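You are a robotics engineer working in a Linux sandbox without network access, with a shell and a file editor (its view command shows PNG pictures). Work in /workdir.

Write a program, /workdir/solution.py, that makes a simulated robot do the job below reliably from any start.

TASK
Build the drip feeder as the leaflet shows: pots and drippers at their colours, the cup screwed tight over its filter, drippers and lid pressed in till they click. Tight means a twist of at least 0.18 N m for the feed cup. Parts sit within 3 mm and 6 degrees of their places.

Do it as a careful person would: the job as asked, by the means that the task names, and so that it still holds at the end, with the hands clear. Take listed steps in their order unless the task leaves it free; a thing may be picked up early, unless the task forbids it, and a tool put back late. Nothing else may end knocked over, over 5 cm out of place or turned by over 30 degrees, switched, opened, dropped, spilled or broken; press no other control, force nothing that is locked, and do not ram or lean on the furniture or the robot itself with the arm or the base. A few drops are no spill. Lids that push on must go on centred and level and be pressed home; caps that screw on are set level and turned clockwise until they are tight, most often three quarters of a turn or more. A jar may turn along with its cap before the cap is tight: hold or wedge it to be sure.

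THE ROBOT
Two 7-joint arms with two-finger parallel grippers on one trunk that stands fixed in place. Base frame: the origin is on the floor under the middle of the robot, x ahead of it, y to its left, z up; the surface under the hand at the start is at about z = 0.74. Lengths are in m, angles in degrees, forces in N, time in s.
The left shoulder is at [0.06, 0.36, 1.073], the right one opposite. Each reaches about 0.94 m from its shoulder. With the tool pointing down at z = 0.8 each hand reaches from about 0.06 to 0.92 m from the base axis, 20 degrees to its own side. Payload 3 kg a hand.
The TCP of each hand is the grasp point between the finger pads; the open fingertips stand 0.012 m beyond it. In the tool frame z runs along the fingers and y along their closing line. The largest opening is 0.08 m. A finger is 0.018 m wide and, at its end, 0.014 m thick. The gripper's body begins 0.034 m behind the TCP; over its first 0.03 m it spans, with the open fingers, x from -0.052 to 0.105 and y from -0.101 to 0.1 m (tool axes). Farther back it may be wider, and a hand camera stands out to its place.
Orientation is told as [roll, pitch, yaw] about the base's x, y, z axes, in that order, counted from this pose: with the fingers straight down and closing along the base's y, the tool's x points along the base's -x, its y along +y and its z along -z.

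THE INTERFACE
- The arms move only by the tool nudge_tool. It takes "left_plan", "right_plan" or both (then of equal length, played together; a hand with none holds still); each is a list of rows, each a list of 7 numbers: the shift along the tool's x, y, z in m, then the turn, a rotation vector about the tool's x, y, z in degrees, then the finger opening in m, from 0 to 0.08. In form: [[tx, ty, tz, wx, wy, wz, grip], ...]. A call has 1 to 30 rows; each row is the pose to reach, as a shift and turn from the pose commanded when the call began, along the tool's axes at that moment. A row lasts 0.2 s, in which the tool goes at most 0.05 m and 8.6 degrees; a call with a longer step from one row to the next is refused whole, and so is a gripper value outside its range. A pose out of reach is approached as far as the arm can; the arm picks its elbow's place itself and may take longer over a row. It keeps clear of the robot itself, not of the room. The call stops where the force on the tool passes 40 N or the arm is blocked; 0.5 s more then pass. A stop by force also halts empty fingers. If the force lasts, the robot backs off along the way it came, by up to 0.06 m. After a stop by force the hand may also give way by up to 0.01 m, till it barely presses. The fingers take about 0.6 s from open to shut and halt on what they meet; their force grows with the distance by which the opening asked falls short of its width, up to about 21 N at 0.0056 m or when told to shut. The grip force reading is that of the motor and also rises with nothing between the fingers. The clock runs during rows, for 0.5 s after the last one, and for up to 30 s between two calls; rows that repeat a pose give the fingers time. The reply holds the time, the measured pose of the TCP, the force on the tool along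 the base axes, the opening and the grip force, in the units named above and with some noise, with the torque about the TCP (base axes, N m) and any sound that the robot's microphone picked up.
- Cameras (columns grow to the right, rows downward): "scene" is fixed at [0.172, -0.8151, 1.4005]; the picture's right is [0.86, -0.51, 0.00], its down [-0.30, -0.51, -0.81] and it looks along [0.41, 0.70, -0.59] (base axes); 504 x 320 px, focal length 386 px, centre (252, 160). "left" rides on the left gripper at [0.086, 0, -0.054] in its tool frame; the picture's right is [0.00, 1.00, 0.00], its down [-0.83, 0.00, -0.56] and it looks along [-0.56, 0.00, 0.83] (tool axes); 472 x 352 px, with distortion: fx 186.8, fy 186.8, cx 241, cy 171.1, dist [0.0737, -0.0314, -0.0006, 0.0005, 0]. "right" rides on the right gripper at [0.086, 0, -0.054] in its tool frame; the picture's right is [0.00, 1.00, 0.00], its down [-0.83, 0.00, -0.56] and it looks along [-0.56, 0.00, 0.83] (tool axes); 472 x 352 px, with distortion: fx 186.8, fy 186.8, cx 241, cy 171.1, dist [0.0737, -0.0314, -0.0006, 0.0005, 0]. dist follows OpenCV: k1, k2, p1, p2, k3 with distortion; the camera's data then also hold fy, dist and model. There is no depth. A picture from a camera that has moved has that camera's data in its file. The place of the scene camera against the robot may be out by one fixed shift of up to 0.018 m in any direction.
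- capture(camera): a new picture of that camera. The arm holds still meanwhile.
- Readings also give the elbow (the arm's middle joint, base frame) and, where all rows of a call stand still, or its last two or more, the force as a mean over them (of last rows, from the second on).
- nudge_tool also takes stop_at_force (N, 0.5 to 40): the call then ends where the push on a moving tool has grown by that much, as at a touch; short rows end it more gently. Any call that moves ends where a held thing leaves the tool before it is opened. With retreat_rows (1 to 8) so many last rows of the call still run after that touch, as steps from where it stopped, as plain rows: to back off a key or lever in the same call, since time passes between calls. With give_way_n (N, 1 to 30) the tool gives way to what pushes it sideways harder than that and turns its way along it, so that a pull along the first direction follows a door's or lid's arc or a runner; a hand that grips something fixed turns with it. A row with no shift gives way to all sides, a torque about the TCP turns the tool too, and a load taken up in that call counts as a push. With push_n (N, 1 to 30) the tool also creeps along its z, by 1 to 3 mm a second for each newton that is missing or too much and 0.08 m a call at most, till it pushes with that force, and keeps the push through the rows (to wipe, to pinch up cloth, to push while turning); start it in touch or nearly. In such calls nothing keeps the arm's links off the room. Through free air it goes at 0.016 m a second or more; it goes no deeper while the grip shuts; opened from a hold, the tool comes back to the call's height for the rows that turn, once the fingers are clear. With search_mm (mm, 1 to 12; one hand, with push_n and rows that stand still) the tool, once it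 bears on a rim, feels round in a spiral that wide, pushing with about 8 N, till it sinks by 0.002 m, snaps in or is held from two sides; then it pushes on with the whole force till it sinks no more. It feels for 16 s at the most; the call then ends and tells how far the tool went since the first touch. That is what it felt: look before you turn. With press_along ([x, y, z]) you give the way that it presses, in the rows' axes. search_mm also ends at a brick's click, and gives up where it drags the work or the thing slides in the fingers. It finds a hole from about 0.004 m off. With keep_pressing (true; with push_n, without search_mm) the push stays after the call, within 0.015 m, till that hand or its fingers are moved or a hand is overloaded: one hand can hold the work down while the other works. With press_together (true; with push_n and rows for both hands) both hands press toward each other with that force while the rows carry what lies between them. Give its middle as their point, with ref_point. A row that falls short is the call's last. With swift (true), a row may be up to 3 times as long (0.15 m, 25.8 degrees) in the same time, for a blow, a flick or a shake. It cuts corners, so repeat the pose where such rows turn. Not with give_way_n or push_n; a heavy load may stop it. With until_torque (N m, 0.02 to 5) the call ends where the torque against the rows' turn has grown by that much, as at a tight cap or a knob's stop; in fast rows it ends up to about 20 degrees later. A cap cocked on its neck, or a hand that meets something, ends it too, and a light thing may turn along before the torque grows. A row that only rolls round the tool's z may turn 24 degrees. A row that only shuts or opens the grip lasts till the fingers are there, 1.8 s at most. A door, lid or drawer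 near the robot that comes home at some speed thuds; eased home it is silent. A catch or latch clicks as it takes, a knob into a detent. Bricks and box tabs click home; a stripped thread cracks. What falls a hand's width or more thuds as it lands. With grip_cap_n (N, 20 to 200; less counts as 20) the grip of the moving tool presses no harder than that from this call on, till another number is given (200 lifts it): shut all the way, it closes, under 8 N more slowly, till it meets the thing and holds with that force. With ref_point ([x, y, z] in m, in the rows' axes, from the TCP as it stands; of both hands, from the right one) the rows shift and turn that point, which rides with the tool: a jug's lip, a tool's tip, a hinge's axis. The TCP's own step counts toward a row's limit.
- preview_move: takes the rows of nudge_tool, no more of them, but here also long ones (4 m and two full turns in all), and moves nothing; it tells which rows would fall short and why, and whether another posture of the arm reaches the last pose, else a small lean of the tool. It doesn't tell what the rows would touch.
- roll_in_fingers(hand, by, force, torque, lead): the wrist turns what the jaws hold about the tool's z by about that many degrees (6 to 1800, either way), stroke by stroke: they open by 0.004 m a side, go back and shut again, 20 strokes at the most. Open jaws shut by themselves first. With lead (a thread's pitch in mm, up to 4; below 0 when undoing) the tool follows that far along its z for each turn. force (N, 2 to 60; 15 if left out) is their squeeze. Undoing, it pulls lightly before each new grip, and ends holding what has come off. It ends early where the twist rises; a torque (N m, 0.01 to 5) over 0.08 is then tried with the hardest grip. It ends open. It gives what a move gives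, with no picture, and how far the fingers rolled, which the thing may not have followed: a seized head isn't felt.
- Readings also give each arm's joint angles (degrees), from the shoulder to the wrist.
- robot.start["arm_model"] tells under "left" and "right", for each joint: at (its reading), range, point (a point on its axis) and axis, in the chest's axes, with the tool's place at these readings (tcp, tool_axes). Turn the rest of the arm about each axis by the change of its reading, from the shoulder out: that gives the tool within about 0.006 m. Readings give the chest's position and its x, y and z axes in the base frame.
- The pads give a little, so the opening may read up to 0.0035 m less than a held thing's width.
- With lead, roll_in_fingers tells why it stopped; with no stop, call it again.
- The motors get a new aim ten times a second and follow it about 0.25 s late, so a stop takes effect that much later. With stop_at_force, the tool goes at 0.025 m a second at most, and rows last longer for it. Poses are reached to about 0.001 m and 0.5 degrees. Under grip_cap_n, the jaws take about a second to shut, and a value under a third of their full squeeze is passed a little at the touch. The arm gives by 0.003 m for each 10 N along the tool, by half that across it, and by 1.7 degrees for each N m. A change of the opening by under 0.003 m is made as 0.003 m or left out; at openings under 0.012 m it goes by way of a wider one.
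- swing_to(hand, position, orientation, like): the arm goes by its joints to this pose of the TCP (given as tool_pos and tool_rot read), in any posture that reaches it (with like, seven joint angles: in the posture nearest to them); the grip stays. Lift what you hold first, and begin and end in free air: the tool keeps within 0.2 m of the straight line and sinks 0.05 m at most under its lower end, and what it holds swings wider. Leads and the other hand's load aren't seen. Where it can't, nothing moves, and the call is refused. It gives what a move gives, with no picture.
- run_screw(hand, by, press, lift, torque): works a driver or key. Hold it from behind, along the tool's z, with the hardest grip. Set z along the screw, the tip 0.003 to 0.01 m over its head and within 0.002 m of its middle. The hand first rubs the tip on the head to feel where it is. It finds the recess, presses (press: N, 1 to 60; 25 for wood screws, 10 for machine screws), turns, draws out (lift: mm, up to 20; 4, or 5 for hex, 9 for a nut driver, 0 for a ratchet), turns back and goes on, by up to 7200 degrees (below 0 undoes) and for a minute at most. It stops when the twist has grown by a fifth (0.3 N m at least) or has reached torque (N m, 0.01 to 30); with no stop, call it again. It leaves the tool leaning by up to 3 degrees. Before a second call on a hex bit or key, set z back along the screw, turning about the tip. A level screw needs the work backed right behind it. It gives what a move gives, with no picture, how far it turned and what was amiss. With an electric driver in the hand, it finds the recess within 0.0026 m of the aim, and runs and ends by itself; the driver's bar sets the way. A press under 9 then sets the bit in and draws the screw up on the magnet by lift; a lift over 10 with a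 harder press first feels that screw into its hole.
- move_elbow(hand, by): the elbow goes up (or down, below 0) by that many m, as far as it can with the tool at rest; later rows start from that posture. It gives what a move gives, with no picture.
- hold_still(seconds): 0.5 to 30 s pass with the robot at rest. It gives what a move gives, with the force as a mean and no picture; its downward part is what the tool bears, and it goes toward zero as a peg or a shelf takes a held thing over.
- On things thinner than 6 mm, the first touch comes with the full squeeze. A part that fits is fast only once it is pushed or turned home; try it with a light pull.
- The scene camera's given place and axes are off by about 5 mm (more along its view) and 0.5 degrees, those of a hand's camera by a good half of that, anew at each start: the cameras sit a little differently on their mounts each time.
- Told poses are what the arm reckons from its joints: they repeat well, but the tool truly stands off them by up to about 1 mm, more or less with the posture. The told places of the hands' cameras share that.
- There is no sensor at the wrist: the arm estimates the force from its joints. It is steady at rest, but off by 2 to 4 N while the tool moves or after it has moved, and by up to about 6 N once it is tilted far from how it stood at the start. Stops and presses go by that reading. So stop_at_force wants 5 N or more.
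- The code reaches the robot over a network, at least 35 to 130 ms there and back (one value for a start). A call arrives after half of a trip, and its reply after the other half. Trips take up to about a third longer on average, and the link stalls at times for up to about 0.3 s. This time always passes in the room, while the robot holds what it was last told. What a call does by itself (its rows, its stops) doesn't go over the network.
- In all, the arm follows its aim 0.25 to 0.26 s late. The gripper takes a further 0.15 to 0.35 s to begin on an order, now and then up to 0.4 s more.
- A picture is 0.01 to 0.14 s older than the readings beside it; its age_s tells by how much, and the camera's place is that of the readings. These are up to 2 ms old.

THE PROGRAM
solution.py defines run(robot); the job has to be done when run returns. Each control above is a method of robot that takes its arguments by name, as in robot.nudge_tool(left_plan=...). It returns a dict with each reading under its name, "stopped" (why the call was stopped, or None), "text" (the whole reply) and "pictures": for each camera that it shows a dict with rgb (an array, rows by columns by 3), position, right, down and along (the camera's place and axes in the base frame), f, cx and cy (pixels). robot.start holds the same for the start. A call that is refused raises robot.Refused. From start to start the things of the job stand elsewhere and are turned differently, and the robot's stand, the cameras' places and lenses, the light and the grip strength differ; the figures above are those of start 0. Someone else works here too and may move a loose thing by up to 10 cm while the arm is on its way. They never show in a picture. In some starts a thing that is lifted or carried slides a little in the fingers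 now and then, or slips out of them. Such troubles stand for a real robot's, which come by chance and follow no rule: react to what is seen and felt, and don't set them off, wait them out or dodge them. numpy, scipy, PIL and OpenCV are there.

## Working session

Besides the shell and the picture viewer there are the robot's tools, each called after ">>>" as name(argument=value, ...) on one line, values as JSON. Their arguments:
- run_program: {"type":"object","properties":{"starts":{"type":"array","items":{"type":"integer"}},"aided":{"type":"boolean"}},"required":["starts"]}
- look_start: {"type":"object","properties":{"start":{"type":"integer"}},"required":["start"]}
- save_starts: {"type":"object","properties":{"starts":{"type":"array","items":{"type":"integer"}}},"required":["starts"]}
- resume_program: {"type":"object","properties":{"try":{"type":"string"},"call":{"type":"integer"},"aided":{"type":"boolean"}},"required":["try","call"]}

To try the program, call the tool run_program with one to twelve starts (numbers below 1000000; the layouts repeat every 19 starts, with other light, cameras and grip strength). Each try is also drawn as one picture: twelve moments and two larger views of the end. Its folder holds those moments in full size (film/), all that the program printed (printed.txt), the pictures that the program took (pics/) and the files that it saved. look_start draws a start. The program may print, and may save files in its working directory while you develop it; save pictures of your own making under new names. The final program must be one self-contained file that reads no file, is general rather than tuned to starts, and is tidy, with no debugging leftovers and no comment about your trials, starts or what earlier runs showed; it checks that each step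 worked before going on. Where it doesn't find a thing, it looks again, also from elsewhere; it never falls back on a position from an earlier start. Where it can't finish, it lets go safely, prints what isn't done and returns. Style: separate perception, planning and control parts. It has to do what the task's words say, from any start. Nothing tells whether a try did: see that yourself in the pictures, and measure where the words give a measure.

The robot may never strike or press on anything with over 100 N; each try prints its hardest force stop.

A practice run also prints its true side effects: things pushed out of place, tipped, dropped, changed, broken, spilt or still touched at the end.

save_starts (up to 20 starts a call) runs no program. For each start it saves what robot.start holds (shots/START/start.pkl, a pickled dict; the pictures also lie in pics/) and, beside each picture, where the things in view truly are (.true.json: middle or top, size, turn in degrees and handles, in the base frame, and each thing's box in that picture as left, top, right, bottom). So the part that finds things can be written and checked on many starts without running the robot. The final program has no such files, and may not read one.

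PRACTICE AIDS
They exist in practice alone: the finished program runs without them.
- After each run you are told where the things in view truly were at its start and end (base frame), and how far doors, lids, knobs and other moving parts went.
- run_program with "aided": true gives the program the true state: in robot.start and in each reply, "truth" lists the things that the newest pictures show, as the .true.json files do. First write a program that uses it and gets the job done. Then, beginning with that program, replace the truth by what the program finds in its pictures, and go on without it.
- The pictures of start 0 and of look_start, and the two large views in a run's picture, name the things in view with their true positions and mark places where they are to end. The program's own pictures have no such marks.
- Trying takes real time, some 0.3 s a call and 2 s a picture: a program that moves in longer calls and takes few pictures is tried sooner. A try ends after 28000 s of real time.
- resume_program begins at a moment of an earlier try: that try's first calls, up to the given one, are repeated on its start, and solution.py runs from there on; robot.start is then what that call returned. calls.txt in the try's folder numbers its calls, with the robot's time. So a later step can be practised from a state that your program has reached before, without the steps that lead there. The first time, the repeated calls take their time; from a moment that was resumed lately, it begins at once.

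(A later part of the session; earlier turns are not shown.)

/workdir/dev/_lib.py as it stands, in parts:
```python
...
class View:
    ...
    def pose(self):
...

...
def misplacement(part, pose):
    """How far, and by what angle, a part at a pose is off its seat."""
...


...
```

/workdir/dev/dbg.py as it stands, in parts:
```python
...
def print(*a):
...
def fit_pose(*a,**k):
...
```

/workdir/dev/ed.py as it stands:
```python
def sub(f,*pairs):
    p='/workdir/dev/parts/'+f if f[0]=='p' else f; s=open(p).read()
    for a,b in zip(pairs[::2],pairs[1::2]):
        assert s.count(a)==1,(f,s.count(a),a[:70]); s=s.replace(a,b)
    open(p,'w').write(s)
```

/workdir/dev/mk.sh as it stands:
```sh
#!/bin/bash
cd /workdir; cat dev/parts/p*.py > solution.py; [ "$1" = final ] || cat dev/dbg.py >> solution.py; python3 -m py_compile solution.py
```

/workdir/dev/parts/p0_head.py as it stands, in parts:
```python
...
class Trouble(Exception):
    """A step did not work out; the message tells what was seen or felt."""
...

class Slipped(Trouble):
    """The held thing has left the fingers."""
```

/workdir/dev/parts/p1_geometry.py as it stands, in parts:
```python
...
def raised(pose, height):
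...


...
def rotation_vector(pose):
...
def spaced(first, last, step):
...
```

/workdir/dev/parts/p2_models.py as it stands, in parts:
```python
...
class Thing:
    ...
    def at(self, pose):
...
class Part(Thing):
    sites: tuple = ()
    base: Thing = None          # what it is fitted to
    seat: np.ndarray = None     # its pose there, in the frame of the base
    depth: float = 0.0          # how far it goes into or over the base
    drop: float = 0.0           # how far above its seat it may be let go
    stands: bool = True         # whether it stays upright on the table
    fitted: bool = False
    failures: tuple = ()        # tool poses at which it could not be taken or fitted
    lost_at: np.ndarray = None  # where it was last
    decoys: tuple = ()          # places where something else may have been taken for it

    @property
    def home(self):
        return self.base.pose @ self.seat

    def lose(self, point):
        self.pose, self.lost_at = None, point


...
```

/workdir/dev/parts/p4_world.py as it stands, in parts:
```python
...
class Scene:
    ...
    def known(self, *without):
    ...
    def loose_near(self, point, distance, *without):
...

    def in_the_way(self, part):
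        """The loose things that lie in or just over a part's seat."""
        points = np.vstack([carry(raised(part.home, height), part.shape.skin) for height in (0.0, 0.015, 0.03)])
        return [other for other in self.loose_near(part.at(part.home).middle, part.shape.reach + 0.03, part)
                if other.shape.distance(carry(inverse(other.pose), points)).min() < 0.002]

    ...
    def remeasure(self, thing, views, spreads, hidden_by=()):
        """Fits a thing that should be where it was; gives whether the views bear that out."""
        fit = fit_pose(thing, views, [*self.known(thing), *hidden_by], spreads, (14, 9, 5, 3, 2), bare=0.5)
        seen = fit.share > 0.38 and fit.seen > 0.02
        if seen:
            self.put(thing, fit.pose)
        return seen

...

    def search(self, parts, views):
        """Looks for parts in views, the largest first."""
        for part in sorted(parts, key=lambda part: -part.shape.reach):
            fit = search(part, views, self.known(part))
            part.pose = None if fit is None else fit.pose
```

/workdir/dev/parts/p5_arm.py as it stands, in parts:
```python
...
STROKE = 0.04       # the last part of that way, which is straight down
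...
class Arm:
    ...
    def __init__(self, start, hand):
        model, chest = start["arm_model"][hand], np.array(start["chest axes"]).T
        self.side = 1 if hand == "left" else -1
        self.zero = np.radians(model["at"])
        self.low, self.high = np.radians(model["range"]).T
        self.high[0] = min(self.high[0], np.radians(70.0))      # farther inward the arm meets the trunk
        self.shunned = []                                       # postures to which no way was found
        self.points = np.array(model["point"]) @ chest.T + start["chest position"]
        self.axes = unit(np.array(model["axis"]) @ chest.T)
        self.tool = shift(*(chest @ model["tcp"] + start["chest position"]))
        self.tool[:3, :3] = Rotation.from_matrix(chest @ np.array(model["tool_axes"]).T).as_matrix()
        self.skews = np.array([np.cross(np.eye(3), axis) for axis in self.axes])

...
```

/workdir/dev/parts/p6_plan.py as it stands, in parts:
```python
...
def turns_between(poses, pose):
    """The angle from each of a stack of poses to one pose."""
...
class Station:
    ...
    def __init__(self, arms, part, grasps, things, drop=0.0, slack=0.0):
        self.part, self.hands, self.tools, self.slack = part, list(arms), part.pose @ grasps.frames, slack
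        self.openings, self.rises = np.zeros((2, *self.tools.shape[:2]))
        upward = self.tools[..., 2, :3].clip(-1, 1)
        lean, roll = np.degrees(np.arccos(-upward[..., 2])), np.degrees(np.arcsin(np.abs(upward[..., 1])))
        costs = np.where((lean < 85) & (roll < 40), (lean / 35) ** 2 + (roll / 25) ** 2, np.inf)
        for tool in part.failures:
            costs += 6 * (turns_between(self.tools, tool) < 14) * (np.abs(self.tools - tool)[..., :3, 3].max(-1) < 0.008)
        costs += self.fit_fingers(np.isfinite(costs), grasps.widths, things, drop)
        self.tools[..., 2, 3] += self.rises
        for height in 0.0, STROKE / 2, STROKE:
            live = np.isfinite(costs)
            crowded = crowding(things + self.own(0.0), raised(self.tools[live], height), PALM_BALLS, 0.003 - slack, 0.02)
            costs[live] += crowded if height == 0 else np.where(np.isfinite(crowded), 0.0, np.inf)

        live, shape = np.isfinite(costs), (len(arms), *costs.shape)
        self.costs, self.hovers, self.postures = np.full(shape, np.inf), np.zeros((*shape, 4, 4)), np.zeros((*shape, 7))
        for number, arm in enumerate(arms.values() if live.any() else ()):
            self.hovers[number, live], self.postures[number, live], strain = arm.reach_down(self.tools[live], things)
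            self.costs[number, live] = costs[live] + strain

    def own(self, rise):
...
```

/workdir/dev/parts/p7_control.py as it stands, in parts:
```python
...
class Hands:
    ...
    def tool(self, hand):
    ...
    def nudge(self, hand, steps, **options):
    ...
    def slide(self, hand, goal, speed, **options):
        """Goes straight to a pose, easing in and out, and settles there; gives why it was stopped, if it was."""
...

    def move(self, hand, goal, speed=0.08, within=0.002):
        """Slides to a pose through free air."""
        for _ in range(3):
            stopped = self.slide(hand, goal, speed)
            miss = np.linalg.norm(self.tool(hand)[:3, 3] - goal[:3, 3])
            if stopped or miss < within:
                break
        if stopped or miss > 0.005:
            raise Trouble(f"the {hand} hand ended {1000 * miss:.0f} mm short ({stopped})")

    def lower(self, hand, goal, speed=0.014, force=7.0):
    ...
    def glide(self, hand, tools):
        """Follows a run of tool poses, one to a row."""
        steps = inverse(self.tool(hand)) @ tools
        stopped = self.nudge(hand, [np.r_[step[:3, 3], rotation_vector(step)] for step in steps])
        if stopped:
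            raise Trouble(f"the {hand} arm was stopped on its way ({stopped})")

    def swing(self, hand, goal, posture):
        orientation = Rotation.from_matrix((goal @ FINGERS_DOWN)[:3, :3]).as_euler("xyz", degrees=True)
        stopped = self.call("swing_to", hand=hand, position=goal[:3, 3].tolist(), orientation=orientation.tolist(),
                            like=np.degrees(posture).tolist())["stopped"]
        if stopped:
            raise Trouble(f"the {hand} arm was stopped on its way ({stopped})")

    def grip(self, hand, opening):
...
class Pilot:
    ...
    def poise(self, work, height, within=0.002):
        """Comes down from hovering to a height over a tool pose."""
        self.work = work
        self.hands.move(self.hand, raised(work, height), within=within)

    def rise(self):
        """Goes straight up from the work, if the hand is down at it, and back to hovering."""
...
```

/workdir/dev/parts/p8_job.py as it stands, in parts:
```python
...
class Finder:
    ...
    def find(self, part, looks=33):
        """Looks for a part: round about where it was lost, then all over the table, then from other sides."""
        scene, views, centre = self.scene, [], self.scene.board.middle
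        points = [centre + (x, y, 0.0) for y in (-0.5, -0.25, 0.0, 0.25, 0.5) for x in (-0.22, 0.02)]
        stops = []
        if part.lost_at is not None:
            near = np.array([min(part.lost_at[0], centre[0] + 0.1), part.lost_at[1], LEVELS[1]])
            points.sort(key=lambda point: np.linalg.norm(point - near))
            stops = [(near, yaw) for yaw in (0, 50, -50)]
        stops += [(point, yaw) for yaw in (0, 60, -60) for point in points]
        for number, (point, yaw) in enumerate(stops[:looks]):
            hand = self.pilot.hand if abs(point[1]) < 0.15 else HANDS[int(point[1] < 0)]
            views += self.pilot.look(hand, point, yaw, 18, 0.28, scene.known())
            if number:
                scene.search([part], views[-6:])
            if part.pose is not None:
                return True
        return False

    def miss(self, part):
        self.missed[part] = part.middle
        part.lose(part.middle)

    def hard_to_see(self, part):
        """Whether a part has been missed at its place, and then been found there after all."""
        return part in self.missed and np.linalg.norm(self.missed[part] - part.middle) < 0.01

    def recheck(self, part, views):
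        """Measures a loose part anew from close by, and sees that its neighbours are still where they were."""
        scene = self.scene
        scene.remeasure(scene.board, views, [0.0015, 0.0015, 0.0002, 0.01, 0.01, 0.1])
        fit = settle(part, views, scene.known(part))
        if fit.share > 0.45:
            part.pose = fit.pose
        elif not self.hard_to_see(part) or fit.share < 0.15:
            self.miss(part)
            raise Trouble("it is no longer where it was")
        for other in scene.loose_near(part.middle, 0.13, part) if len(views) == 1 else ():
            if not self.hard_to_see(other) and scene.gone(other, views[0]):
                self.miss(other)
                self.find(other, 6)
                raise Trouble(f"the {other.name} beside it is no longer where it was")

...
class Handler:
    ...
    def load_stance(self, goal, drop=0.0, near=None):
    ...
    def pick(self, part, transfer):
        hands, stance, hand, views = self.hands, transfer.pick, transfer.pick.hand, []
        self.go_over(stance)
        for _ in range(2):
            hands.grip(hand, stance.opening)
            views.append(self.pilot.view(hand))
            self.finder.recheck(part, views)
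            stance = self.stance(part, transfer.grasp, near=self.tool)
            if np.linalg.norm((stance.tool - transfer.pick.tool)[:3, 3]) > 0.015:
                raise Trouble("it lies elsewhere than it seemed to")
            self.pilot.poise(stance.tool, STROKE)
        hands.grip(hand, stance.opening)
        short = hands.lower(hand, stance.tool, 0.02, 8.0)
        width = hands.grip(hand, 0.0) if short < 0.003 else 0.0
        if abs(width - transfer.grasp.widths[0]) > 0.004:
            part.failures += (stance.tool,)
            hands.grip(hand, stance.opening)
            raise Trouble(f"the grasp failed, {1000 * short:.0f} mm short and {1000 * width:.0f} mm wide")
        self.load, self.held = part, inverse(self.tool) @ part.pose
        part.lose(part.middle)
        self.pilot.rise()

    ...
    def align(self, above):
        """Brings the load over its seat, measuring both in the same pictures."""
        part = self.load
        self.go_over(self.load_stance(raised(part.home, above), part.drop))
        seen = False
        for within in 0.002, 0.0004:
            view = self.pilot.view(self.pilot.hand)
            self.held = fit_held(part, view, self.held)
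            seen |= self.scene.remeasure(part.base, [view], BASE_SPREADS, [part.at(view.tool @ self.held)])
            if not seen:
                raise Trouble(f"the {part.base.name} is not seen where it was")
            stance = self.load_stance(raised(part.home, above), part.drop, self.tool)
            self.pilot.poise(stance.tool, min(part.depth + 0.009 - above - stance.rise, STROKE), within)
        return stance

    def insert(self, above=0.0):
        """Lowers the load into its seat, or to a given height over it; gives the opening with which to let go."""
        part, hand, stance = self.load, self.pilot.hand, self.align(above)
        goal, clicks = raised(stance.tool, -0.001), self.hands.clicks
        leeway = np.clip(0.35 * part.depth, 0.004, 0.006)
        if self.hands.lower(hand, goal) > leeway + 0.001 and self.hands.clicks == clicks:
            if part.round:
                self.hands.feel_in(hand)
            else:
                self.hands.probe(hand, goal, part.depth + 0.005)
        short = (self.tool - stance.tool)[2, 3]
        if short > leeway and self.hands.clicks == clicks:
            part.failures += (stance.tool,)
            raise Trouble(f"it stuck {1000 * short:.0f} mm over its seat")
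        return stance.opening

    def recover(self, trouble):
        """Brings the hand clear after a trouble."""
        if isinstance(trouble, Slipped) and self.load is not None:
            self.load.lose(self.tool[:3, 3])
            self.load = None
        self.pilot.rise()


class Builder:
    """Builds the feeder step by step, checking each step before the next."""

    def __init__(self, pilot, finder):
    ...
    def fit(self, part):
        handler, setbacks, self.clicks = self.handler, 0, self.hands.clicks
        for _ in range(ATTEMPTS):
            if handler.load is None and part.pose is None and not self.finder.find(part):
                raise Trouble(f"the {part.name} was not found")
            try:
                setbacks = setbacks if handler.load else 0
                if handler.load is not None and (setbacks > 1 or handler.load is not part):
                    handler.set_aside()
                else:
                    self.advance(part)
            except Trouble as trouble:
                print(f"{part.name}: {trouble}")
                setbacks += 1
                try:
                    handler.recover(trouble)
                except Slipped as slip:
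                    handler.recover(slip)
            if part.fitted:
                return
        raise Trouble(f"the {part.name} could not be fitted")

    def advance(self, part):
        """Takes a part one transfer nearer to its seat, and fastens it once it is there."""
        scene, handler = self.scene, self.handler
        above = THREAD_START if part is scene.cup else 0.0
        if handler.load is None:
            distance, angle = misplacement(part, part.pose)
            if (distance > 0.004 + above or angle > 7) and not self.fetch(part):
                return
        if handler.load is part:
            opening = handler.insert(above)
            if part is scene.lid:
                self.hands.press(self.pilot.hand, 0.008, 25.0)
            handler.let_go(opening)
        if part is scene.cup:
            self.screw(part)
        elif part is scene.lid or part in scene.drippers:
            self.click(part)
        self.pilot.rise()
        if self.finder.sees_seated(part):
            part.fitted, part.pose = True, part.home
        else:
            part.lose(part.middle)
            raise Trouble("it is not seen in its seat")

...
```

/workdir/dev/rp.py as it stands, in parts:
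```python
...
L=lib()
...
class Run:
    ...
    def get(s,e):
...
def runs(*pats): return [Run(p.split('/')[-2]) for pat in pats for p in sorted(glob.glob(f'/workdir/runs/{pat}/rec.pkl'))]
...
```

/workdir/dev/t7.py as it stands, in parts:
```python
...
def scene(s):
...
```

```bash
cd /workdir/dev; cat > /tmp/e1.py <<'EOF'
from ed import sub
sub('p0_head.py','''class Slipped(Trouble):''','''class Bumped(Trouble):
    """A hand has met something that was not known to be there."""


class Slipped(Trouble):''')
sub('p2_models.py','''    failures: tuple = ()        # tool poses at which it could not be taken or fitted
''','')
sub('p5_arm.py','''        self.shunned = []                                       # postures to which no way was found
''','''        self.shunned = []                                       # postures to which no way was found
        self.mishaps = []                                       # tool poses at which a step has failed
''')
sub('p6_plan.py','''        for tool in part.failures:
            costs += 6 * (turns_between(self.tools, tool) < 14) * (np.abs(self.tools - tool)[..., :3, 3].max(-1) < 0.008)
''','',
'''            self.costs[number, live] = costs[live] + strain
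''','''            for tool in arm.mishaps:
                near = np.abs(self.tools[live] - tool)[:, :3, 3].max(axis=1) < 0.012
                strain += 6 * (near & (turns_between(self.tools[live], tool) < 20))
            self.costs[number, live] = costs[live] + strain
''')
sub('p7_control.py','''    def move(self, hand, goal, speed=0.08, within=0.002):
        """Slides to a pose through free air."""
        for _ in range(3):
            stopped = self.slide(hand, goal, speed)
            miss = np.linalg.norm(self.tool(hand)[:3, 3] - goal[:3, 3])
            if stopped or miss < within:
                break
        if stopped or miss > 0.005:
            raise Trouble(f"the {hand} hand ended {1000 * miss:.0f} mm short ({stopped})")
''','''    def move(self, hand, goal, speed=0.08, within=0.002, **options):
        """Slides to a pose through free air; a touch that does not come again was the arm's own friction."""
        stops = 0
        for _ in range(4):
            stops += bool(self.slide(hand, goal, speed, **options))
            miss = np.linalg.norm(self.tool(hand)[:3, 3] - goal[:3, 3])
            if miss < within:
                return
            if stops > bool(options):
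                raise Bumped(f"the {hand} hand was stopped {1000 * miss:.0f} mm short")
        if miss > 0.005:
            raise Trouble(f"the {hand} hand ended {1000 * miss:.0f} mm short")
''',
'''        stopped = self.nudge(hand, [np.r_[step[:3, 3], rotation_vector(step)] for step in steps])
        if stopped:
            raise Trouble(f"the {hand} arm''','''        stopped = self.nudge(hand, [np.r_[step[:3, 3], rotation_vector(step)] for step in steps])
        if stopped:
            raise Bumped(f"the {hand} arm''',
'''                            like=np.degrees(posture).tolist())["stopped"]
        if stopped:
            raise Trouble(''','''                            like=np.degrees(posture).tolist())["stopped"]
        if stopped:
            raise Bumped(''',
'''        """Comes down from hovering to a height over a tool pose."""
        self.work = work
        self.hands.move(self.hand, raised(work, height), within=within)
''','''        """Comes down warily from hovering to a height over a tool pose."""
        self.work = work
        self.hands.move(self.hand, raised(work, height), within=within, stop_at_force=12.0)

    def note_mishap(self):
        """Makes later plans shy of the tool pose that the hand has come down toward."""
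        if self.work is not None:
            self.arms[self.hand].mishaps.append(self.work)
''')
sub('p4_world.py','''        fit = fit_pose(thing, views, [*self.known(thing), *hidden_by], spreads, (14, 9, 5, 3, 2), bare=0.5)
''','''        near, wide = (fit_pose(thing, views, [*self.known(thing), *hidden_by], spreads, reaches, bare=0.5)
                      for reaches in ((4, 3, 2), (14, 9, 5, 3, 2)))
        fit = wide if wide.share > near.share + 0.02 else near
''',
'''    def search(self, parts, views):
        """Looks for parts in views, the largest first."""
        for part in sorted(parts, key=lambda part: -part.shape.reach):
            fit = search(part, views, self.known(part))
''','''    def over_seat(self, part, views):
        """The fit of a part that has fallen into its seat or sticks in it; None if it is not seen there."""
        spreads, others = [0.001, 0.001, 0.004, 3.0, 3.0, 0.5], self.known(part)
        fits = [fit_pose(part.at(raised(part.home, height)), views, others, spreads, (5, 3, 2))
                for height in spaced(0.0, part.depth, 0.008)]
        fits = [fit for fit in fits if fit.share > 0.6 and fit.expected > 1.5 * part.shape.reach]
        return max(fits, key=lambda fit: fit.merit, default=None)

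    def search(self, parts, views):
        """Looks for parts in views, the largest first."""
        for part in sorted(parts, key=lambda part: -part.shape.reach):
            fit = search(part, views, self.known(part))
            if fit is None and part.lost_at is not None and (part.base is self.stand or part.base.fitted):
                fit = self.over_seat(part, views)
''')
sub('p8_job.py','''            part.failures += (stance.tool,)
            hands.grip(hand, stance.opening)
''','''            self.pilot.note_mishap()
            hands.grip(hand, stance.opening)
''',
'''            part.failures += (stance.tool,)
            raise Trouble(f"it stuck''','''            self.pilot.note_mishap()
            raise Trouble(f"it stuck''',
'''        leeway = np.clip(0.35 * part.depth, 0.004, 0.006)
''','''        leeway = np.clip(0.35 * part.depth, 0.004, 0.006) + part.drop - stance.rise
''',
'''            if not seen:
                raise Trouble(f"the {part.base.name} is not seen where it was")
            stance = self.load_stance(raised(part.home, above), part.drop, self.tool)
            self.pilot.poise(stance.tool, min(part.depth + 0.009 - above - stance.rise, STROKE), within)
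        return stance
''','''            stance = self.load_stance(raised(part.home, above), part.drop, self.tool)
            self.pilot.poise(stance.tool, min(part.depth + 0.009 - above - stance.rise, STROKE), within)
        if not seen:
            raise Trouble(f"the {part.base.name} is not seen where it was")
        return stance
''',
'''            self.load = None
        self.pilot.rise()
''','''            self.load = None
        if isinstance(trouble, Bumped):
            self.pilot.note_mishap()
            for part in self.scene.loose_near(self.tool[:3, 3], 0.2) if self.load is None else ():
                part.lose(part.middle)
        self.pilot.rise()
''',
'''                self.miss(other)
                self.find(other, 6)
''','''                self.miss(other)
''',
'''            if number:
                scene.search([part], views[-6:])
            if part.pose is not None:
                return True
        return False
''','''            if number:
                scene.search({part, *scene.lost_near(point, 0.2)}, views[-6:])
            if part.pose is not None:
                return True
        return False

    def catch_up(self, needed):
        """Looks for a needed part if its place is not known, and for all others that have been lost from sight."""
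        if needed.pose is None and not self.find(needed):
            raise Trouble(f"the {needed.name} was not found")
        for part in self.scene.lost_near(needed.middle, np.inf):
            if part.pose is None and not self.find(part, 9):
                part.lost_at = None
''',
'''            if handler.load is None and part.pose is None and not self.finder.find(part):
                raise Trouble(f"the {part.name} was not found")
''','''            if handler.load is None:
                self.finder.catch_up(part)
''')
sub('p4_world.py','''    def in_the_way(self, part):''','''    def lost_near(self, point, distance):
        return [part for part in self.parts if part.pose is None and part.lost_at is not None
                and np.linalg.norm((part.lost_at - point)[:2]) < distance]

    def in_the_way(self, part):''')
EOF
python3 /tmp/e1.py 2>&1 || PYTHONPATH=. python3 /tmp/e1.py; cat ov.py | head -20
```

```text
Traceback (most recent call last):
  File "/tmp/e1.py", line 1, in <module>
    from ed import sub
ModuleNotFoundError: No module named 'ed'
import sys,os,glob,pickle,cv2,numpy as np
sys.path.insert(0,'/workdir/dev')
np.set_printoptions(precision=4,suppress=True,linewidth=170)
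from mont import mont,load
def lib(upto='p9'):
    src=''.join(open(f).read() for f in sorted(glob.glob('/workdir/dev/parts/p*.py')) if os.path.basename(f)[:2]<=upto)
    open('/workdir/dev/_lib.py','w').write(src)
    import importlib; return importlib.import_module('_lib')
```

```bash
cd /workdir/dev; export OMP_NUM_THREADS=1 OPENBLAS_NUM_THREADS=1 PYTHONPATH=/workdir/dev; cat > /tmp/e2.py <<'EOF'
from ed import sub
sub('p8_job.py','''                scene.search({part, *scene.lost_near(point, 0.2)}, views[-6:])
''','''                also = [other for other in scene.lost_near(point, 0.2) if other is not part]
                scene.search([part, *also], views[-6:])
''')
EOF
python3 /tmp/e2.py
cat > r8.py <<'EOF'
# over_seat on recorded views: positives (seat checks) and negatives (parts not yet fitted)
from rp import *
import sys,collections
res=collections.defaultdict(list)
def shares(part,views,others):
    out=[]
    for h in L.spaced(0.0,part.depth,0.008):
        f=L.fit_pose(part.at(L.raised(part.home,h)),views,others,[0.001,0.001,0.004,3.0,3.0,0.5],(5,3,2)); out.append(f)
    out=[f for f in out if f.expected>1.5*part.shape.reach]
    return max(out,key=lambda f:f.merit) if out else None, max([f.share for f in out],default=0)
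for R in runs(*sys.argv[1:]):
    for e in R.rec:
        if e['kind']!='seat': continue
        p,vs,oth=R.get(e); poses=dict(e['others']); poses[p.name]=e['pose']
        for n,t in R.by.items(): t.pose=poses.get(n)
        for q in R.scene.parts:
            if q.base.pose is None: continue
            if q.base is not R.scene.stand and L.misplacement(q.base,q.base.pose)[0]>.002 if q.base is not R.scene.stand and q.base.base.pose is not None else False: continue
            isin=q.pose is not None and L.misplacement(q,q.pose)[0]<.002
            if isin and q.name!=p.name: continue
            others=[t for t in R.by.values() if t.pose is not None and t is not q]
            f,s=shares(q,vs,others)
            if f is None: continue
            res[q.name.split()[-1],isin].append((round(s,2),R.name[-2:],vs[-1].n,q.name,round(1e3*(f.pose-q.home)[2,3],1),round(f.expected/q.shape.reach,1)))
for k in sorted(res):
    v=sorted(res[k],reverse=not k[1]); print(k,len(v),v[:5]); 
    if k[1]: print('    dz',sorted(x[4] for x in v))
EOF
timeout 550 python3 r8.py '022_start4[12]' '022_start5[35]' 022_start39
```

```text
Traceback (most recent call last):
  File "/workdir/dev/r8.py", line 2, in <module>
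    from rp import *
  File "/workdir/dev/rp.py", line 1, in <module>
    import pickle,glob,numpy as np,cv2
ModuleNotFoundError: No module named 'cv2'
```

```bash
cd /workdir/dev; export OMP_NUM_THREADS=1 OPENBLAS_NUM_THREADS=1; cat > e_.py <<'EOF'
from ed import sub
sub('p4_world.py','''        fits = [fit for fit in fits if fit.share > 0.6 and fit.expected > 1.5 * part.shape.reach]
''','''        fits = [fit for fit in fits if fit.share > 0.55 and fit.expected > 1.5 * part.shape.reach
                and (fit.pose - part.home)[2, 3] > -0.003]
''')
EOF
python3 e_.py; ./mk.sh; cd ..; python3 -c "import solution"
```

```text
(no output)
```

>>> run_program(starts=[46,57,58,59,60,61,62,63,64,66])

```text
start 46: the program ran to its end; ended at 938 s after 486 calls; force stops 0; side effects: none; picture: runs/023_start46/film.png
truly, at the start (base frame, m): red seedling pot middle [0.598, -0.32, 0.787], turned 38.0 degrees; green seedling pot middle [0.525, 0.119, 0.787], turned 18.0 degrees; yellow seedling pot middle [0.488, 0.235, 0.778], turned -22.0 degrees; blue feed rail middle [0.753, -0.1, 0.766], turned -90.0 degrees; feed filter middle [0.64, 0.2, 0.764], turned -90.0 degrees; red dripper middle [0.64, 0.12, 0.773], turned -90.0 degrees; green dripper middle [0.573, -0.38, 0.757], turned 44.0 degrees; yellow dripper middle [0.682, -0.304, 0.757], turned 51.0 degrees; feed cup middle [0.672, -0.417, 0.794], turned 79.0 degrees; orange cup lid middle [0.708, 0.153, 0.763], turned 109.0 degrees; feeder stand middle [0.607, -0.1, 0.807], turned -90.0 degrees; feeder board middle [0.66, -0.1, 0.756], turned -90.0 degrees; muslin middle [0.597, -0.693, 0.757], its own corners [[0.703, -0.629, 0.741], [0.662, -0.735, 0.741], [0.624, -0.835, 0.761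], [0.45, -0.622, 0.741]], 38% lying open
truly, at the end (base frame, m): red seedling pot middle [0.581, -0.015, 0.795], turned 21.0 degrees; green seedling pot middle [0.582, -0.101, 0.795], turned 78.0 degrees; yellow seedling pot middle [0.583, -0.185, 0.795], turned -179.0 degrees; blue feed rail middle [0.63, -0.1, 0.87], turned -90.0 degrees; red dripper middle [0.597, -0.015, 0.87], turned -98.0 degrees; green dripper middle [0.597, -0.1, 0.87], turned -79.0 degrees; yellow dripper middle [0.598, -0.185, 0.87], turned -147.0 degrees; feed cup middle [0.657, -0.1, 0.92], turned 113.0 degrees; orange cup lid middle [0.656, -0.1, 0.972], turned -116.0 degrees; muslin middle [0.597, -0.693, 0.757], its own corners [[0.703, -0.629, 0.741], [0.662, -0.735, 0.741], [0.624, -0.835, 0.761], [0.45, -0.622, 0.741]], 38% lying open
rail: it is no longer where it was
lid: it slipped out of the fingers

start 57: the program ran to its end; ended at 838 s after 442 calls; force stops 1, the hardest at 41 N; side effects: none; picture: runs/023_start57/film.png
truly, at the start (base frame, m): red seedling pot middle [0.517, -0.384, 0.787], turned 25.0 degrees; green seedling pot middle [0.58, 0.111, 0.787], turned -153.0 degrees; yellow seedling pot middle [0.562, 0.278, 0.765], turned -143.0 degrees; blue feed rail middle [0.753, -0.15, 0.766], turned -90.0 degrees; feed filter middle [0.632, 0.204, 0.764], turned -119.0 degrees; red dripper middle [0.657, 0.118, 0.757], turned -177.0 degrees; green dripper middle [0.494, -0.455, 0.748], turned -144.0 degrees; yellow dripper middle [0.614, -0.342, 0.757], turned 127.0 degrees; feed cup middle [0.675, -0.473, 0.794], turned 149.0 degrees; orange cup lid middle [0.764, 0.103, 0.763], turned 28.0 degrees; feeder stand middle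 [0.607, -0.15, 0.807], turned -90.0 degrees; feeder board middle [0.66, -0.15, 0.756], turned -90.0 degrees
truly, at the end (base frame, m): red seedling pot middle [0.583, -0.065, 0.795], turned -37.0 degrees; green seedling pot middle [0.583, -0.149, 0.795], turned -47.0 degrees; yellow seedling pot middle [0.582, -0.236, 0.795], turned -176.0 degrees; blue feed rail middle [0.631, -0.15, 0.87], turned -90.0 degrees; red dripper middle [0.598, -0.065, 0.87], turned -56.0 degrees; green dripper middle [0.598, -0.15, 0.87], turned -101.0 degrees; yellow dripper middle [0.598, -0.235, 0.87], turned -143.0 degrees; feed cup middle [0.657, -0.15, 0.92], turned -28.0 degrees; orange cup lid middle [0.656, -0.151, 0.975], turned -45.0 degrees
lid: no click was heard

start 58: the program ran to its end; ended at 812 s after 434 calls; force stops 0; side effects: none; picture: runs/023_start58/film.png
truly, at the start (base frame, m): red seedling pot middle [0.531, -0.328, 0.787], turned -34.0 degrees; green seedling pot middle [0.56, 0.12, 0.787], turned -90.0 degrees; yellow seedling pot middle [0.528, 0.244, 0.787], turned 144.0 degrees; blue feed rail middle [0.753, -0.1, 0.766], turned -90.0 degrees; feed filter middle [0.624, 0.242, 0.764], turned -36.0 degrees; red dripper middle [0.686, 0.181, 0.757], turned 3.0 degrees; green dripper middle [0.471, -0.414, 0.748], turned 176.0 degrees; yellow dripper middle [0.677, -0.339, 0.757], turned 80.0 degrees; feed cup middle [0.617, -0.451, 0.794], turned -61.0 degrees; orange cup lid middle [0.741, 0.149, 0.763], turned -91.0 degrees; feeder stand middle [0.607, -0.1, 0.807], turned -90.0 degrees; feeder board middle [0.66, -0.1, 0.756], turned -90.0 degrees
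truly, at the end (base frame, m): red seedling pot middle [0.582, -0.014, 0.795], turned -94.0 degrees; green seedling pot middle [0.584, -0.1, 0.795], turned -32.0 degrees; yellow seedling pot middle [0.583, -0.184, 0.795], turned -5.0 degrees; blue feed rail middle [0.631, -0.1, 0.87], turned -90.0 degrees; red dripper middle [0.598, -0.015, 0.87], turned -66.0 degrees; green dripper middle [0.598, -0.1, 0.87], turned -132.0 degrees; yellow dripper middle [0.598, -0.185, 0.87], turned -79.0 degrees; feed cup middle [0.657, -0.1, 0.92], turned 5.0 degrees; orange cup lid middle [0.656, -0.1, 0.972], turned 45.0 degrees; muslin middle [0.597, -0.693, 0.757], its own corners [[0.703, -0.629, 0.741], [0.662, -0.735, 0.741], [0.624, -0.835, 0.761], [0.45, -0.622, 0.741]], 38% lying open
rail: it is no longer where it was

start 59: the program ran to its end; ended at 931 s after 504 calls; force stops 0; side effects: none; picture: runs/023_start59/film.png
truly, at the start (base frame, m): red seedling pot middle [0.543, -0.245, 0.766], turned -116.0 degrees; green seedling pot middle [0.66, 0.22, 0.787], turned -90.0 degrees; yellow seedling pot middle [0.549, 0.327, 0.765], turned 88.0 degrees; blue feed rail middle [0.853, 0.0, 0.766], turned -90.0 degrees; feed filter middle [0.776, 0.306, 0.764], turned 38.0 degrees; red dripper middle [0.762, 0.237, 0.757], turned 13.0 degrees; green dripper middle [0.592, -0.317, 0.748], turned -141.0 degrees; yellow dripper middle [0.706, -0.206, 0.757], turned 115.0 degrees; feed cup middle [0.768, -0.307, 0.794], turned 59.0 degrees; orange cup lid middle [0.863, 0.215, 0.763], turned 150.0 degrees; feeder stand middle [0.706, 0.0, 0.807], turned -90.0 degrees; feeder board middle [0.76, 0.0, 0.756], turned -90.0 degrees; muslin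 middle [0.696, -0.594, 0.757], its own corners [[0.803, -0.53, 0.741], [0.762, -0.635, 0.741], [0.723, -0.735, 0.761], [0.549, -0.522, 0.741]], 38% lying open
truly, at the end (base frame, m): red seedling pot middle [0.682, 0.08, 0.795], turned 28.0 degrees; green seedling pot middle [0.683, -0.004, 0.795], turned -122.0 degrees; yellow seedling pot middle [0.683, -0.09, 0.795], turned -70.0 degrees; blue feed rail middle [0.731, -0.004, 0.87], turned -89.0 degrees; red dripper middle [0.698, 0.081, 0.87], turned -15.0 degrees; green dripper middle [0.698, -0.004, 0.87], turned -149.0 degrees; yellow dripper middle [0.699, -0.089, 0.87], turned -139.0 degrees; feed cup middle [0.757, -0.004, 0.92], turned -113.0 degrees; orange cup lid middle [0.756, -0.004, 0.972], turned 78.0 degrees
cup: it is no longer where it was

start 60: the program ran to its end; ended at 831 s after 428 calls; force stops 0; side effects: none; picture: runs/023_start60/film.png
truly, at the start (base frame, m): red seedling pot middle [0.71, -0.32, 0.787], turned -90.0 degrees; green seedling pot middle [0.638, 0.097, 0.778], turned 16.0 degrees; yellow seedling pot middle [0.671, 0.201, 0.787], turned -69.0 degrees; blue feed rail middle [0.913, -0.302, 0.766], turned -94.0 degrees; feed filter middle [0.784, 0.248, 0.764], turned -111.0 degrees; red dripper middle [0.792, 0.181, 0.757], turned 170.0 degrees; green dripper middle [0.599, -0.351, 0.748], turned -173.0 degrees; yellow dripper middle [0.814, -0.303, 0.757], turned 38.0 degrees; feed cup middle [0.806, -0.442, 0.794], turned 81.0 degrees; orange cup lid middle [0.864, 0.157, 0.763], turned -54.0 degrees
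truly, at the end (base frame, m): red seedling pot middle [0.732, -0.015, 0.795], turned -179.0 degrees; green seedling pot middle [0.732, -0.1, 0.795], turned 116.0 degrees; yellow seedling pot middle [0.732, -0.184, 0.795], turned 140.0 degrees; blue feed rail middle [0.781, -0.1, 0.87], turned -90.0 degrees; red dripper middle [0.747, -0.015, 0.87], turned -12.0 degrees; green dripper middle [0.748, -0.1, 0.87], turned -169.0 degrees; yellow dripper middle [0.748, -0.185, 0.87], turned -152.0 degrees; feed cup middle [0.807, -0.1, 0.92], turned 128.0 degrees; orange cup lid middle [0.806, -0.099, 0.973], turned -70.0 degrees
yellow dripper: the cup beside it is no longer where it was
yellow dripper: it slipped out of the fingers
lid: it is no longer where it was
lid: there is no room for the hand
lid: there is no room for the hand
lid: there is no room for the hand
lid: there is no room for the hand
lid: there is no room for the hand
lid: there is no room for the hand
lid: there is no room for the hand
lid: there is no room for the hand
lid: there is no room for the hand
lid: there is no room for the hand
lid: there is no room for the hand
lid: there is no room for the hand
lid: there is no room for the hand
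the lid could not be fitted; not done: lid

start 61: the program ran to its end; ended at 1000 s after 537 calls; force stops 0; side effects: none; picture: runs/023_start61/film.png
truly, at the start (base frame, m): red seedling pot middle [0.527, -0.23, 0.778], turned -111.0 degrees; green seedling pot middle [0.593, 0.186, 0.778], turned 86.0 degrees; yellow seedling pot middle [0.721, 0.327, 0.778], turned -89.0 degrees; blue feed rail middle [0.903, -0.1, 0.766], turned -90.0 degrees; feed filter middle [0.822, 0.286, 0.755], turned 17.0 degrees; red dripper middle [0.814, 0.12, 0.757], turned 12.0 degrees; green dripper middle [0.71, -0.429, 0.757], turned 88.0 degrees; yellow dripper middle [0.808, -0.336, 0.757], turned 135.0 degrees; feed cup middle [0.791, -0.411, 0.794], turned -105.0 degrees; orange cup lid middle [0.872, 0.178, 0.763], turned -96.0 degrees; feeder stand middle [0.757, -0.1, 0.807], turned -90.0 degrees; feeder board middle [0.81, -0.1, 0.756], turned -90.0 degrees
truly, at the end (base frame, m): red seedling pot middle [0.732, -0.014, 0.795], turned 174.0 degrees; green seedling pot middle [0.733, -0.1, 0.795], turned -82.0 degrees; yellow seedling pot middle [0.733, -0.184, 0.795], turned 129.0 degrees; blue feed rail middle [0.781, -0.099, 0.87], turned -90.0 degrees; red dripper middle [0.748, -0.014, 0.87], turned -4.0 degrees; green dripper middle [0.748, -0.099, 0.87], turned -171.0 degrees; yellow dripper middle [0.748, -0.184, 0.87], turned 124.0 degrees; feed cup middle [0.807, -0.099, 0.92], turned 36.0 degrees; orange cup lid middle [0.806, -0.099, 0.972], turned -127.0 degrees
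yellow pot: there is no room for the hand
yellow pot: there is no room for the hand
red dripper: there is no room for the hand
filter: there is no room for the hand

start 62: the program ran to its end; ended at 906 s after 472 calls; force stops 0; side effects: none; picture: runs/023_start62/film.png
truly, at the start (base frame, m): red seedling pot middle [0.664, -0.295, 0.787], turned 171.0 degrees; green seedling pot middle [0.66, 0.17, 0.787], turned -90.0 degrees; yellow seedling pot middle [0.681, 0.266, 0.787], turned 174.0 degrees; blue feed rail middle [0.853, -0.212, 0.766], turned -91.0 degrees; feed filter middle [0.809, 0.231, 0.764], turned 12.0 degrees; red dripper middle [0.807, 0.169, 0.757], turned 116.0 degrees; green dripper middle [0.654, -0.434, 0.748], turned 114.0 degrees; yellow dripper middle [0.74, -0.27, 0.773], turned -90.0 degrees; feed cup middle [0.783, -0.451, 0.785], turned -29.0 degrees; orange cup lid middle [0.848, 0.07, 0.763], turned -161.0 degrees; feeder stand middle [0.706, -0.05, 0.807], turned -90.0 degrees; feeder board middle [0.76, -0.05, 0.756], turned -90.0 degrees
truly, at the end (base frame, m): red seedling pot middle [0.682, 0.035, 0.795], turned 140.0 degrees; green seedling pot middle [0.682, -0.05, 0.795], turned -180.0 degrees; yellow seedling pot middle [0.682, -0.135, 0.795], turned -19.0 degrees; blue feed rail middle [0.731, -0.05, 0.87], turned -90.0 degrees; red dripper middle [0.698, 0.035, 0.87], turned -37.0 degrees; green dripper middle [0.698, -0.05, 0.87], turned -144.0 degrees; yellow dripper middle [0.698, -0.135, 0.87], turned -132.0 degrees; feed cup middle [0.757, -0.05, 0.92], turned -41.0 degrees; orange cup lid middle [0.756, -0.05, 0.972], turned -176.0 degrees
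red pot: it slipped out of the fingers

start 63: the program ran to its end; ended at 1173 s after 608 calls; force stops 0; side effects: none; picture: runs/023_start63/film.png
truly, at the start (base frame, m): red seedling pot middle [0.613, -0.168, 0.787], turned 89.0 degrees; green seedling pot middle [0.615, 0.266, 0.787], turned -113.0 degrees; yellow seedling pot middle [0.537, 0.401, 0.765], turned 87.0 degrees; blue feed rail middle [0.853, 0.05, 0.766], turned -90.0 degrees; feed filter middle [0.732, 0.408, 0.764], turned -25.0 degrees; red dripper middle [0.775, 0.249, 0.757], turned -73.0 degrees; green dripper middle [0.586, -0.279, 0.764], turned -88.0 degrees; yellow dripper middle [0.717, -0.188, 0.757], turned -107.0 degrees; feed cup middle [0.783, -0.264, 0.794], turned 144.0 degrees; orange cup lid middle [0.834, 0.318, 0.763], turned -85.0 degrees; feeder stand middle [0.706, 0.05, 0.807], turned -90.0 degrees; feeder board middle [0.76, 0.05, 0.756], turned -90.0 degrees; muslin middle [0.696, -0.544, 0.757], its own corners [[0.803, -0.48, 0.741], [0.762, -0.585, 0.741], [0.723, -0.685, 0.761], [0.549, -0.472, 0.741]], 38% lying open
truly, at the end (base frame, m): red seedling pot middle [0.684, 0.136, 0.795], turned -151.0 degrees; green seedling pot middle [0.683, 0.051, 0.795], turned 93.0 degrees; yellow seedling pot middle [0.682, -0.033, 0.795], turned -79.0 degrees; blue feed rail middle [0.731, 0.05, 0.87], turned -90.0 degrees; red dripper middle [0.698, 0.135, 0.87], turned 11.0 degrees; green dripper middle [0.698, 0.05, 0.87], turned -64.0 degrees; yellow dripper middle [0.698, -0.035, 0.87], turned -166.0 degrees; feed cup middle [0.757, 0.05, 0.92], turned -102.0 degrees; orange cup lid middle [0.756, 0.05, 0.972], turned 37.0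 degrees
rail: it is no longer where it was
rail: it slipped out of the fingers
rail: it stuck 6 mm over its seat
cup: it slipped out of the fingers

start 64: the program ran to its end; ended at 936 s after 488 calls; force stops 0; side effects: none; picture: runs/023_start64/film.png
truly, at the start (base frame, m): red seedling pot middle [0.638, -0.224, 0.787], turned -76.0 degrees; green seedling pot middle [0.66, 0.22, 0.787], turned -90.0 degrees; yellow seedling pot middle [0.556, 0.35, 0.778], turned 35.0 degrees; blue feed rail middle [0.853, 0.0, 0.766], turned -90.0 degrees; feed filter middle [0.73, 0.338, 0.764], turned -85.0 degrees; red dripper middle [0.733, 0.191, 0.757], turned -112.0 degrees; green dripper middle [0.569, -0.336, 0.748], turned 113.0 degrees; yellow dripper middle [0.73, -0.189, 0.757], turned -108.0 degrees; feed cup middle [0.778, -0.296, 0.794], turned 134.0 degrees; orange cup lid middle [0.844, 0.283, 0.763], turned 97.0 degrees; feeder stand middle [0.706, 0.0, 0.807], turned -90.0 degrees; feeder board middle [0.76, 0.0, 0.756], turned -90.0 degrees; muslin middle [0.697, -0.593, 0.757], its own corners [[0.803, -0.529, 0.741], [0.762, -0.635, 0.741], [0.724, -0.735, 0.761], [0.55, -0.522, 0.741]], 38% lying open
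truly, at the end (base frame, m): red seedling pot middle [0.683, 0.085, 0.795], turned 21.0 degrees; green seedling pot middle [0.683, -0.001, 0.795], turned -126.0 degrees; yellow seedling pot middle [0.682, -0.085, 0.795], turned 93.0 degrees; blue feed rail middle [0.731, 0.0, 0.87], turned -90.0 degrees; red dripper middle [0.698, 0.085, 0.87], turned -31.0 degrees; green dripper middle [0.698, 0.0, 0.87], turned -168.0 degrees; yellow dripper middle [0.698, -0.085, 0.87], turned -139.0 degrees; feed cup middle [0.757, 0.0, 0.92], turned -12.0 degrees; orange cup lid middle [0.756, 0.0, 0.972], turned 11.0 degrees
red pot: the grasp failed, -0 mm short and 0 mm wide
red pot: it is no longer where it was
rail: it slipped out of the fingers
red dripper: there is no room for the hand

start 66: the program ran to its end; ended at 946 s after 484 calls; force stops 1, the hardest at 41 N; side effects: none; picture: runs/023_start66/film.png
truly, at the start (base frame, m): red seedling pot middle [0.413, -0.215, 0.778], turned 89.0 degrees; green seedling pot middle [0.56, 0.12, 0.787], turned -90.0 degrees; yellow seedling pot middle [0.601, 0.295, 0.778], turned 65.0 degrees; blue feed rail middle [0.753, -0.1, 0.766], turned -90.0 degrees; feed filter middle [0.645, 0.189, 0.764], turned 25.0 degrees; red dripper middle [0.63, 0.102, 0.757], turned -120.0 degrees; green dripper middle [0.551, -0.463, 0.753], turned 43.0 degrees; yellow dripper middle [0.64, -0.32, 0.773], turned -90.0 degrees; feed cup middle [0.644, -0.516, 0.785], turned 95.0 degrees; orange cup lid middle [0.727, 0.151, 0.763], turned -117.0 degrees; feeder stand middle [0.607, -0.1, 0.807], turned -90.0 degrees; feeder board middle [0.66, -0.1, 0.756], turned -90.0 degrees; muslin middle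 [0.597, -0.693, 0.757], its own corners [[0.703, -0.629, 0.741], [0.662, -0.735, 0.741], [0.624, -0.835, 0.761], [0.45, -0.622, 0.741]], 38% lying open
truly, at the end (base frame, m): red seedling pot middle [0.581, -0.015, 0.795], turned -107.0 degrees; green seedling pot middle [0.581, -0.1, 0.795], turned -107.0 degrees; yellow seedling pot middle [0.581, -0.185, 0.795], turned -81.0 degrees; blue feed rail middle [0.631, -0.1, 0.87], turned -90.0 degrees; red dripper middle [0.598, -0.015, 0.87], turned -49.0 degrees; green dripper middle [0.598, -0.1, 0.87], turned -100.0 degrees; yellow dripper middle [0.598, -0.185, 0.87], turned 33.0 degrees; feed cup middle [0.657, -0.1, 0.92], turned -131.0 degrees; orange cup lid middle [0.654, -0.099, 0.975], turned 19.0 degrees; muslin middle [0.597, -0.693, 0.757], its own corners [[0.703, -0.629, 0.741], [0.662, -0.735, 0.741], [0.624, -0.835, 0.761], [0.45, -0.622, 0.741]], 38% lying open
yellow pot: it stuck 16 mm over its seat
cup: it slipped out of the fingers
lid: it slipped out of the fingers
lid: no click was heard
```

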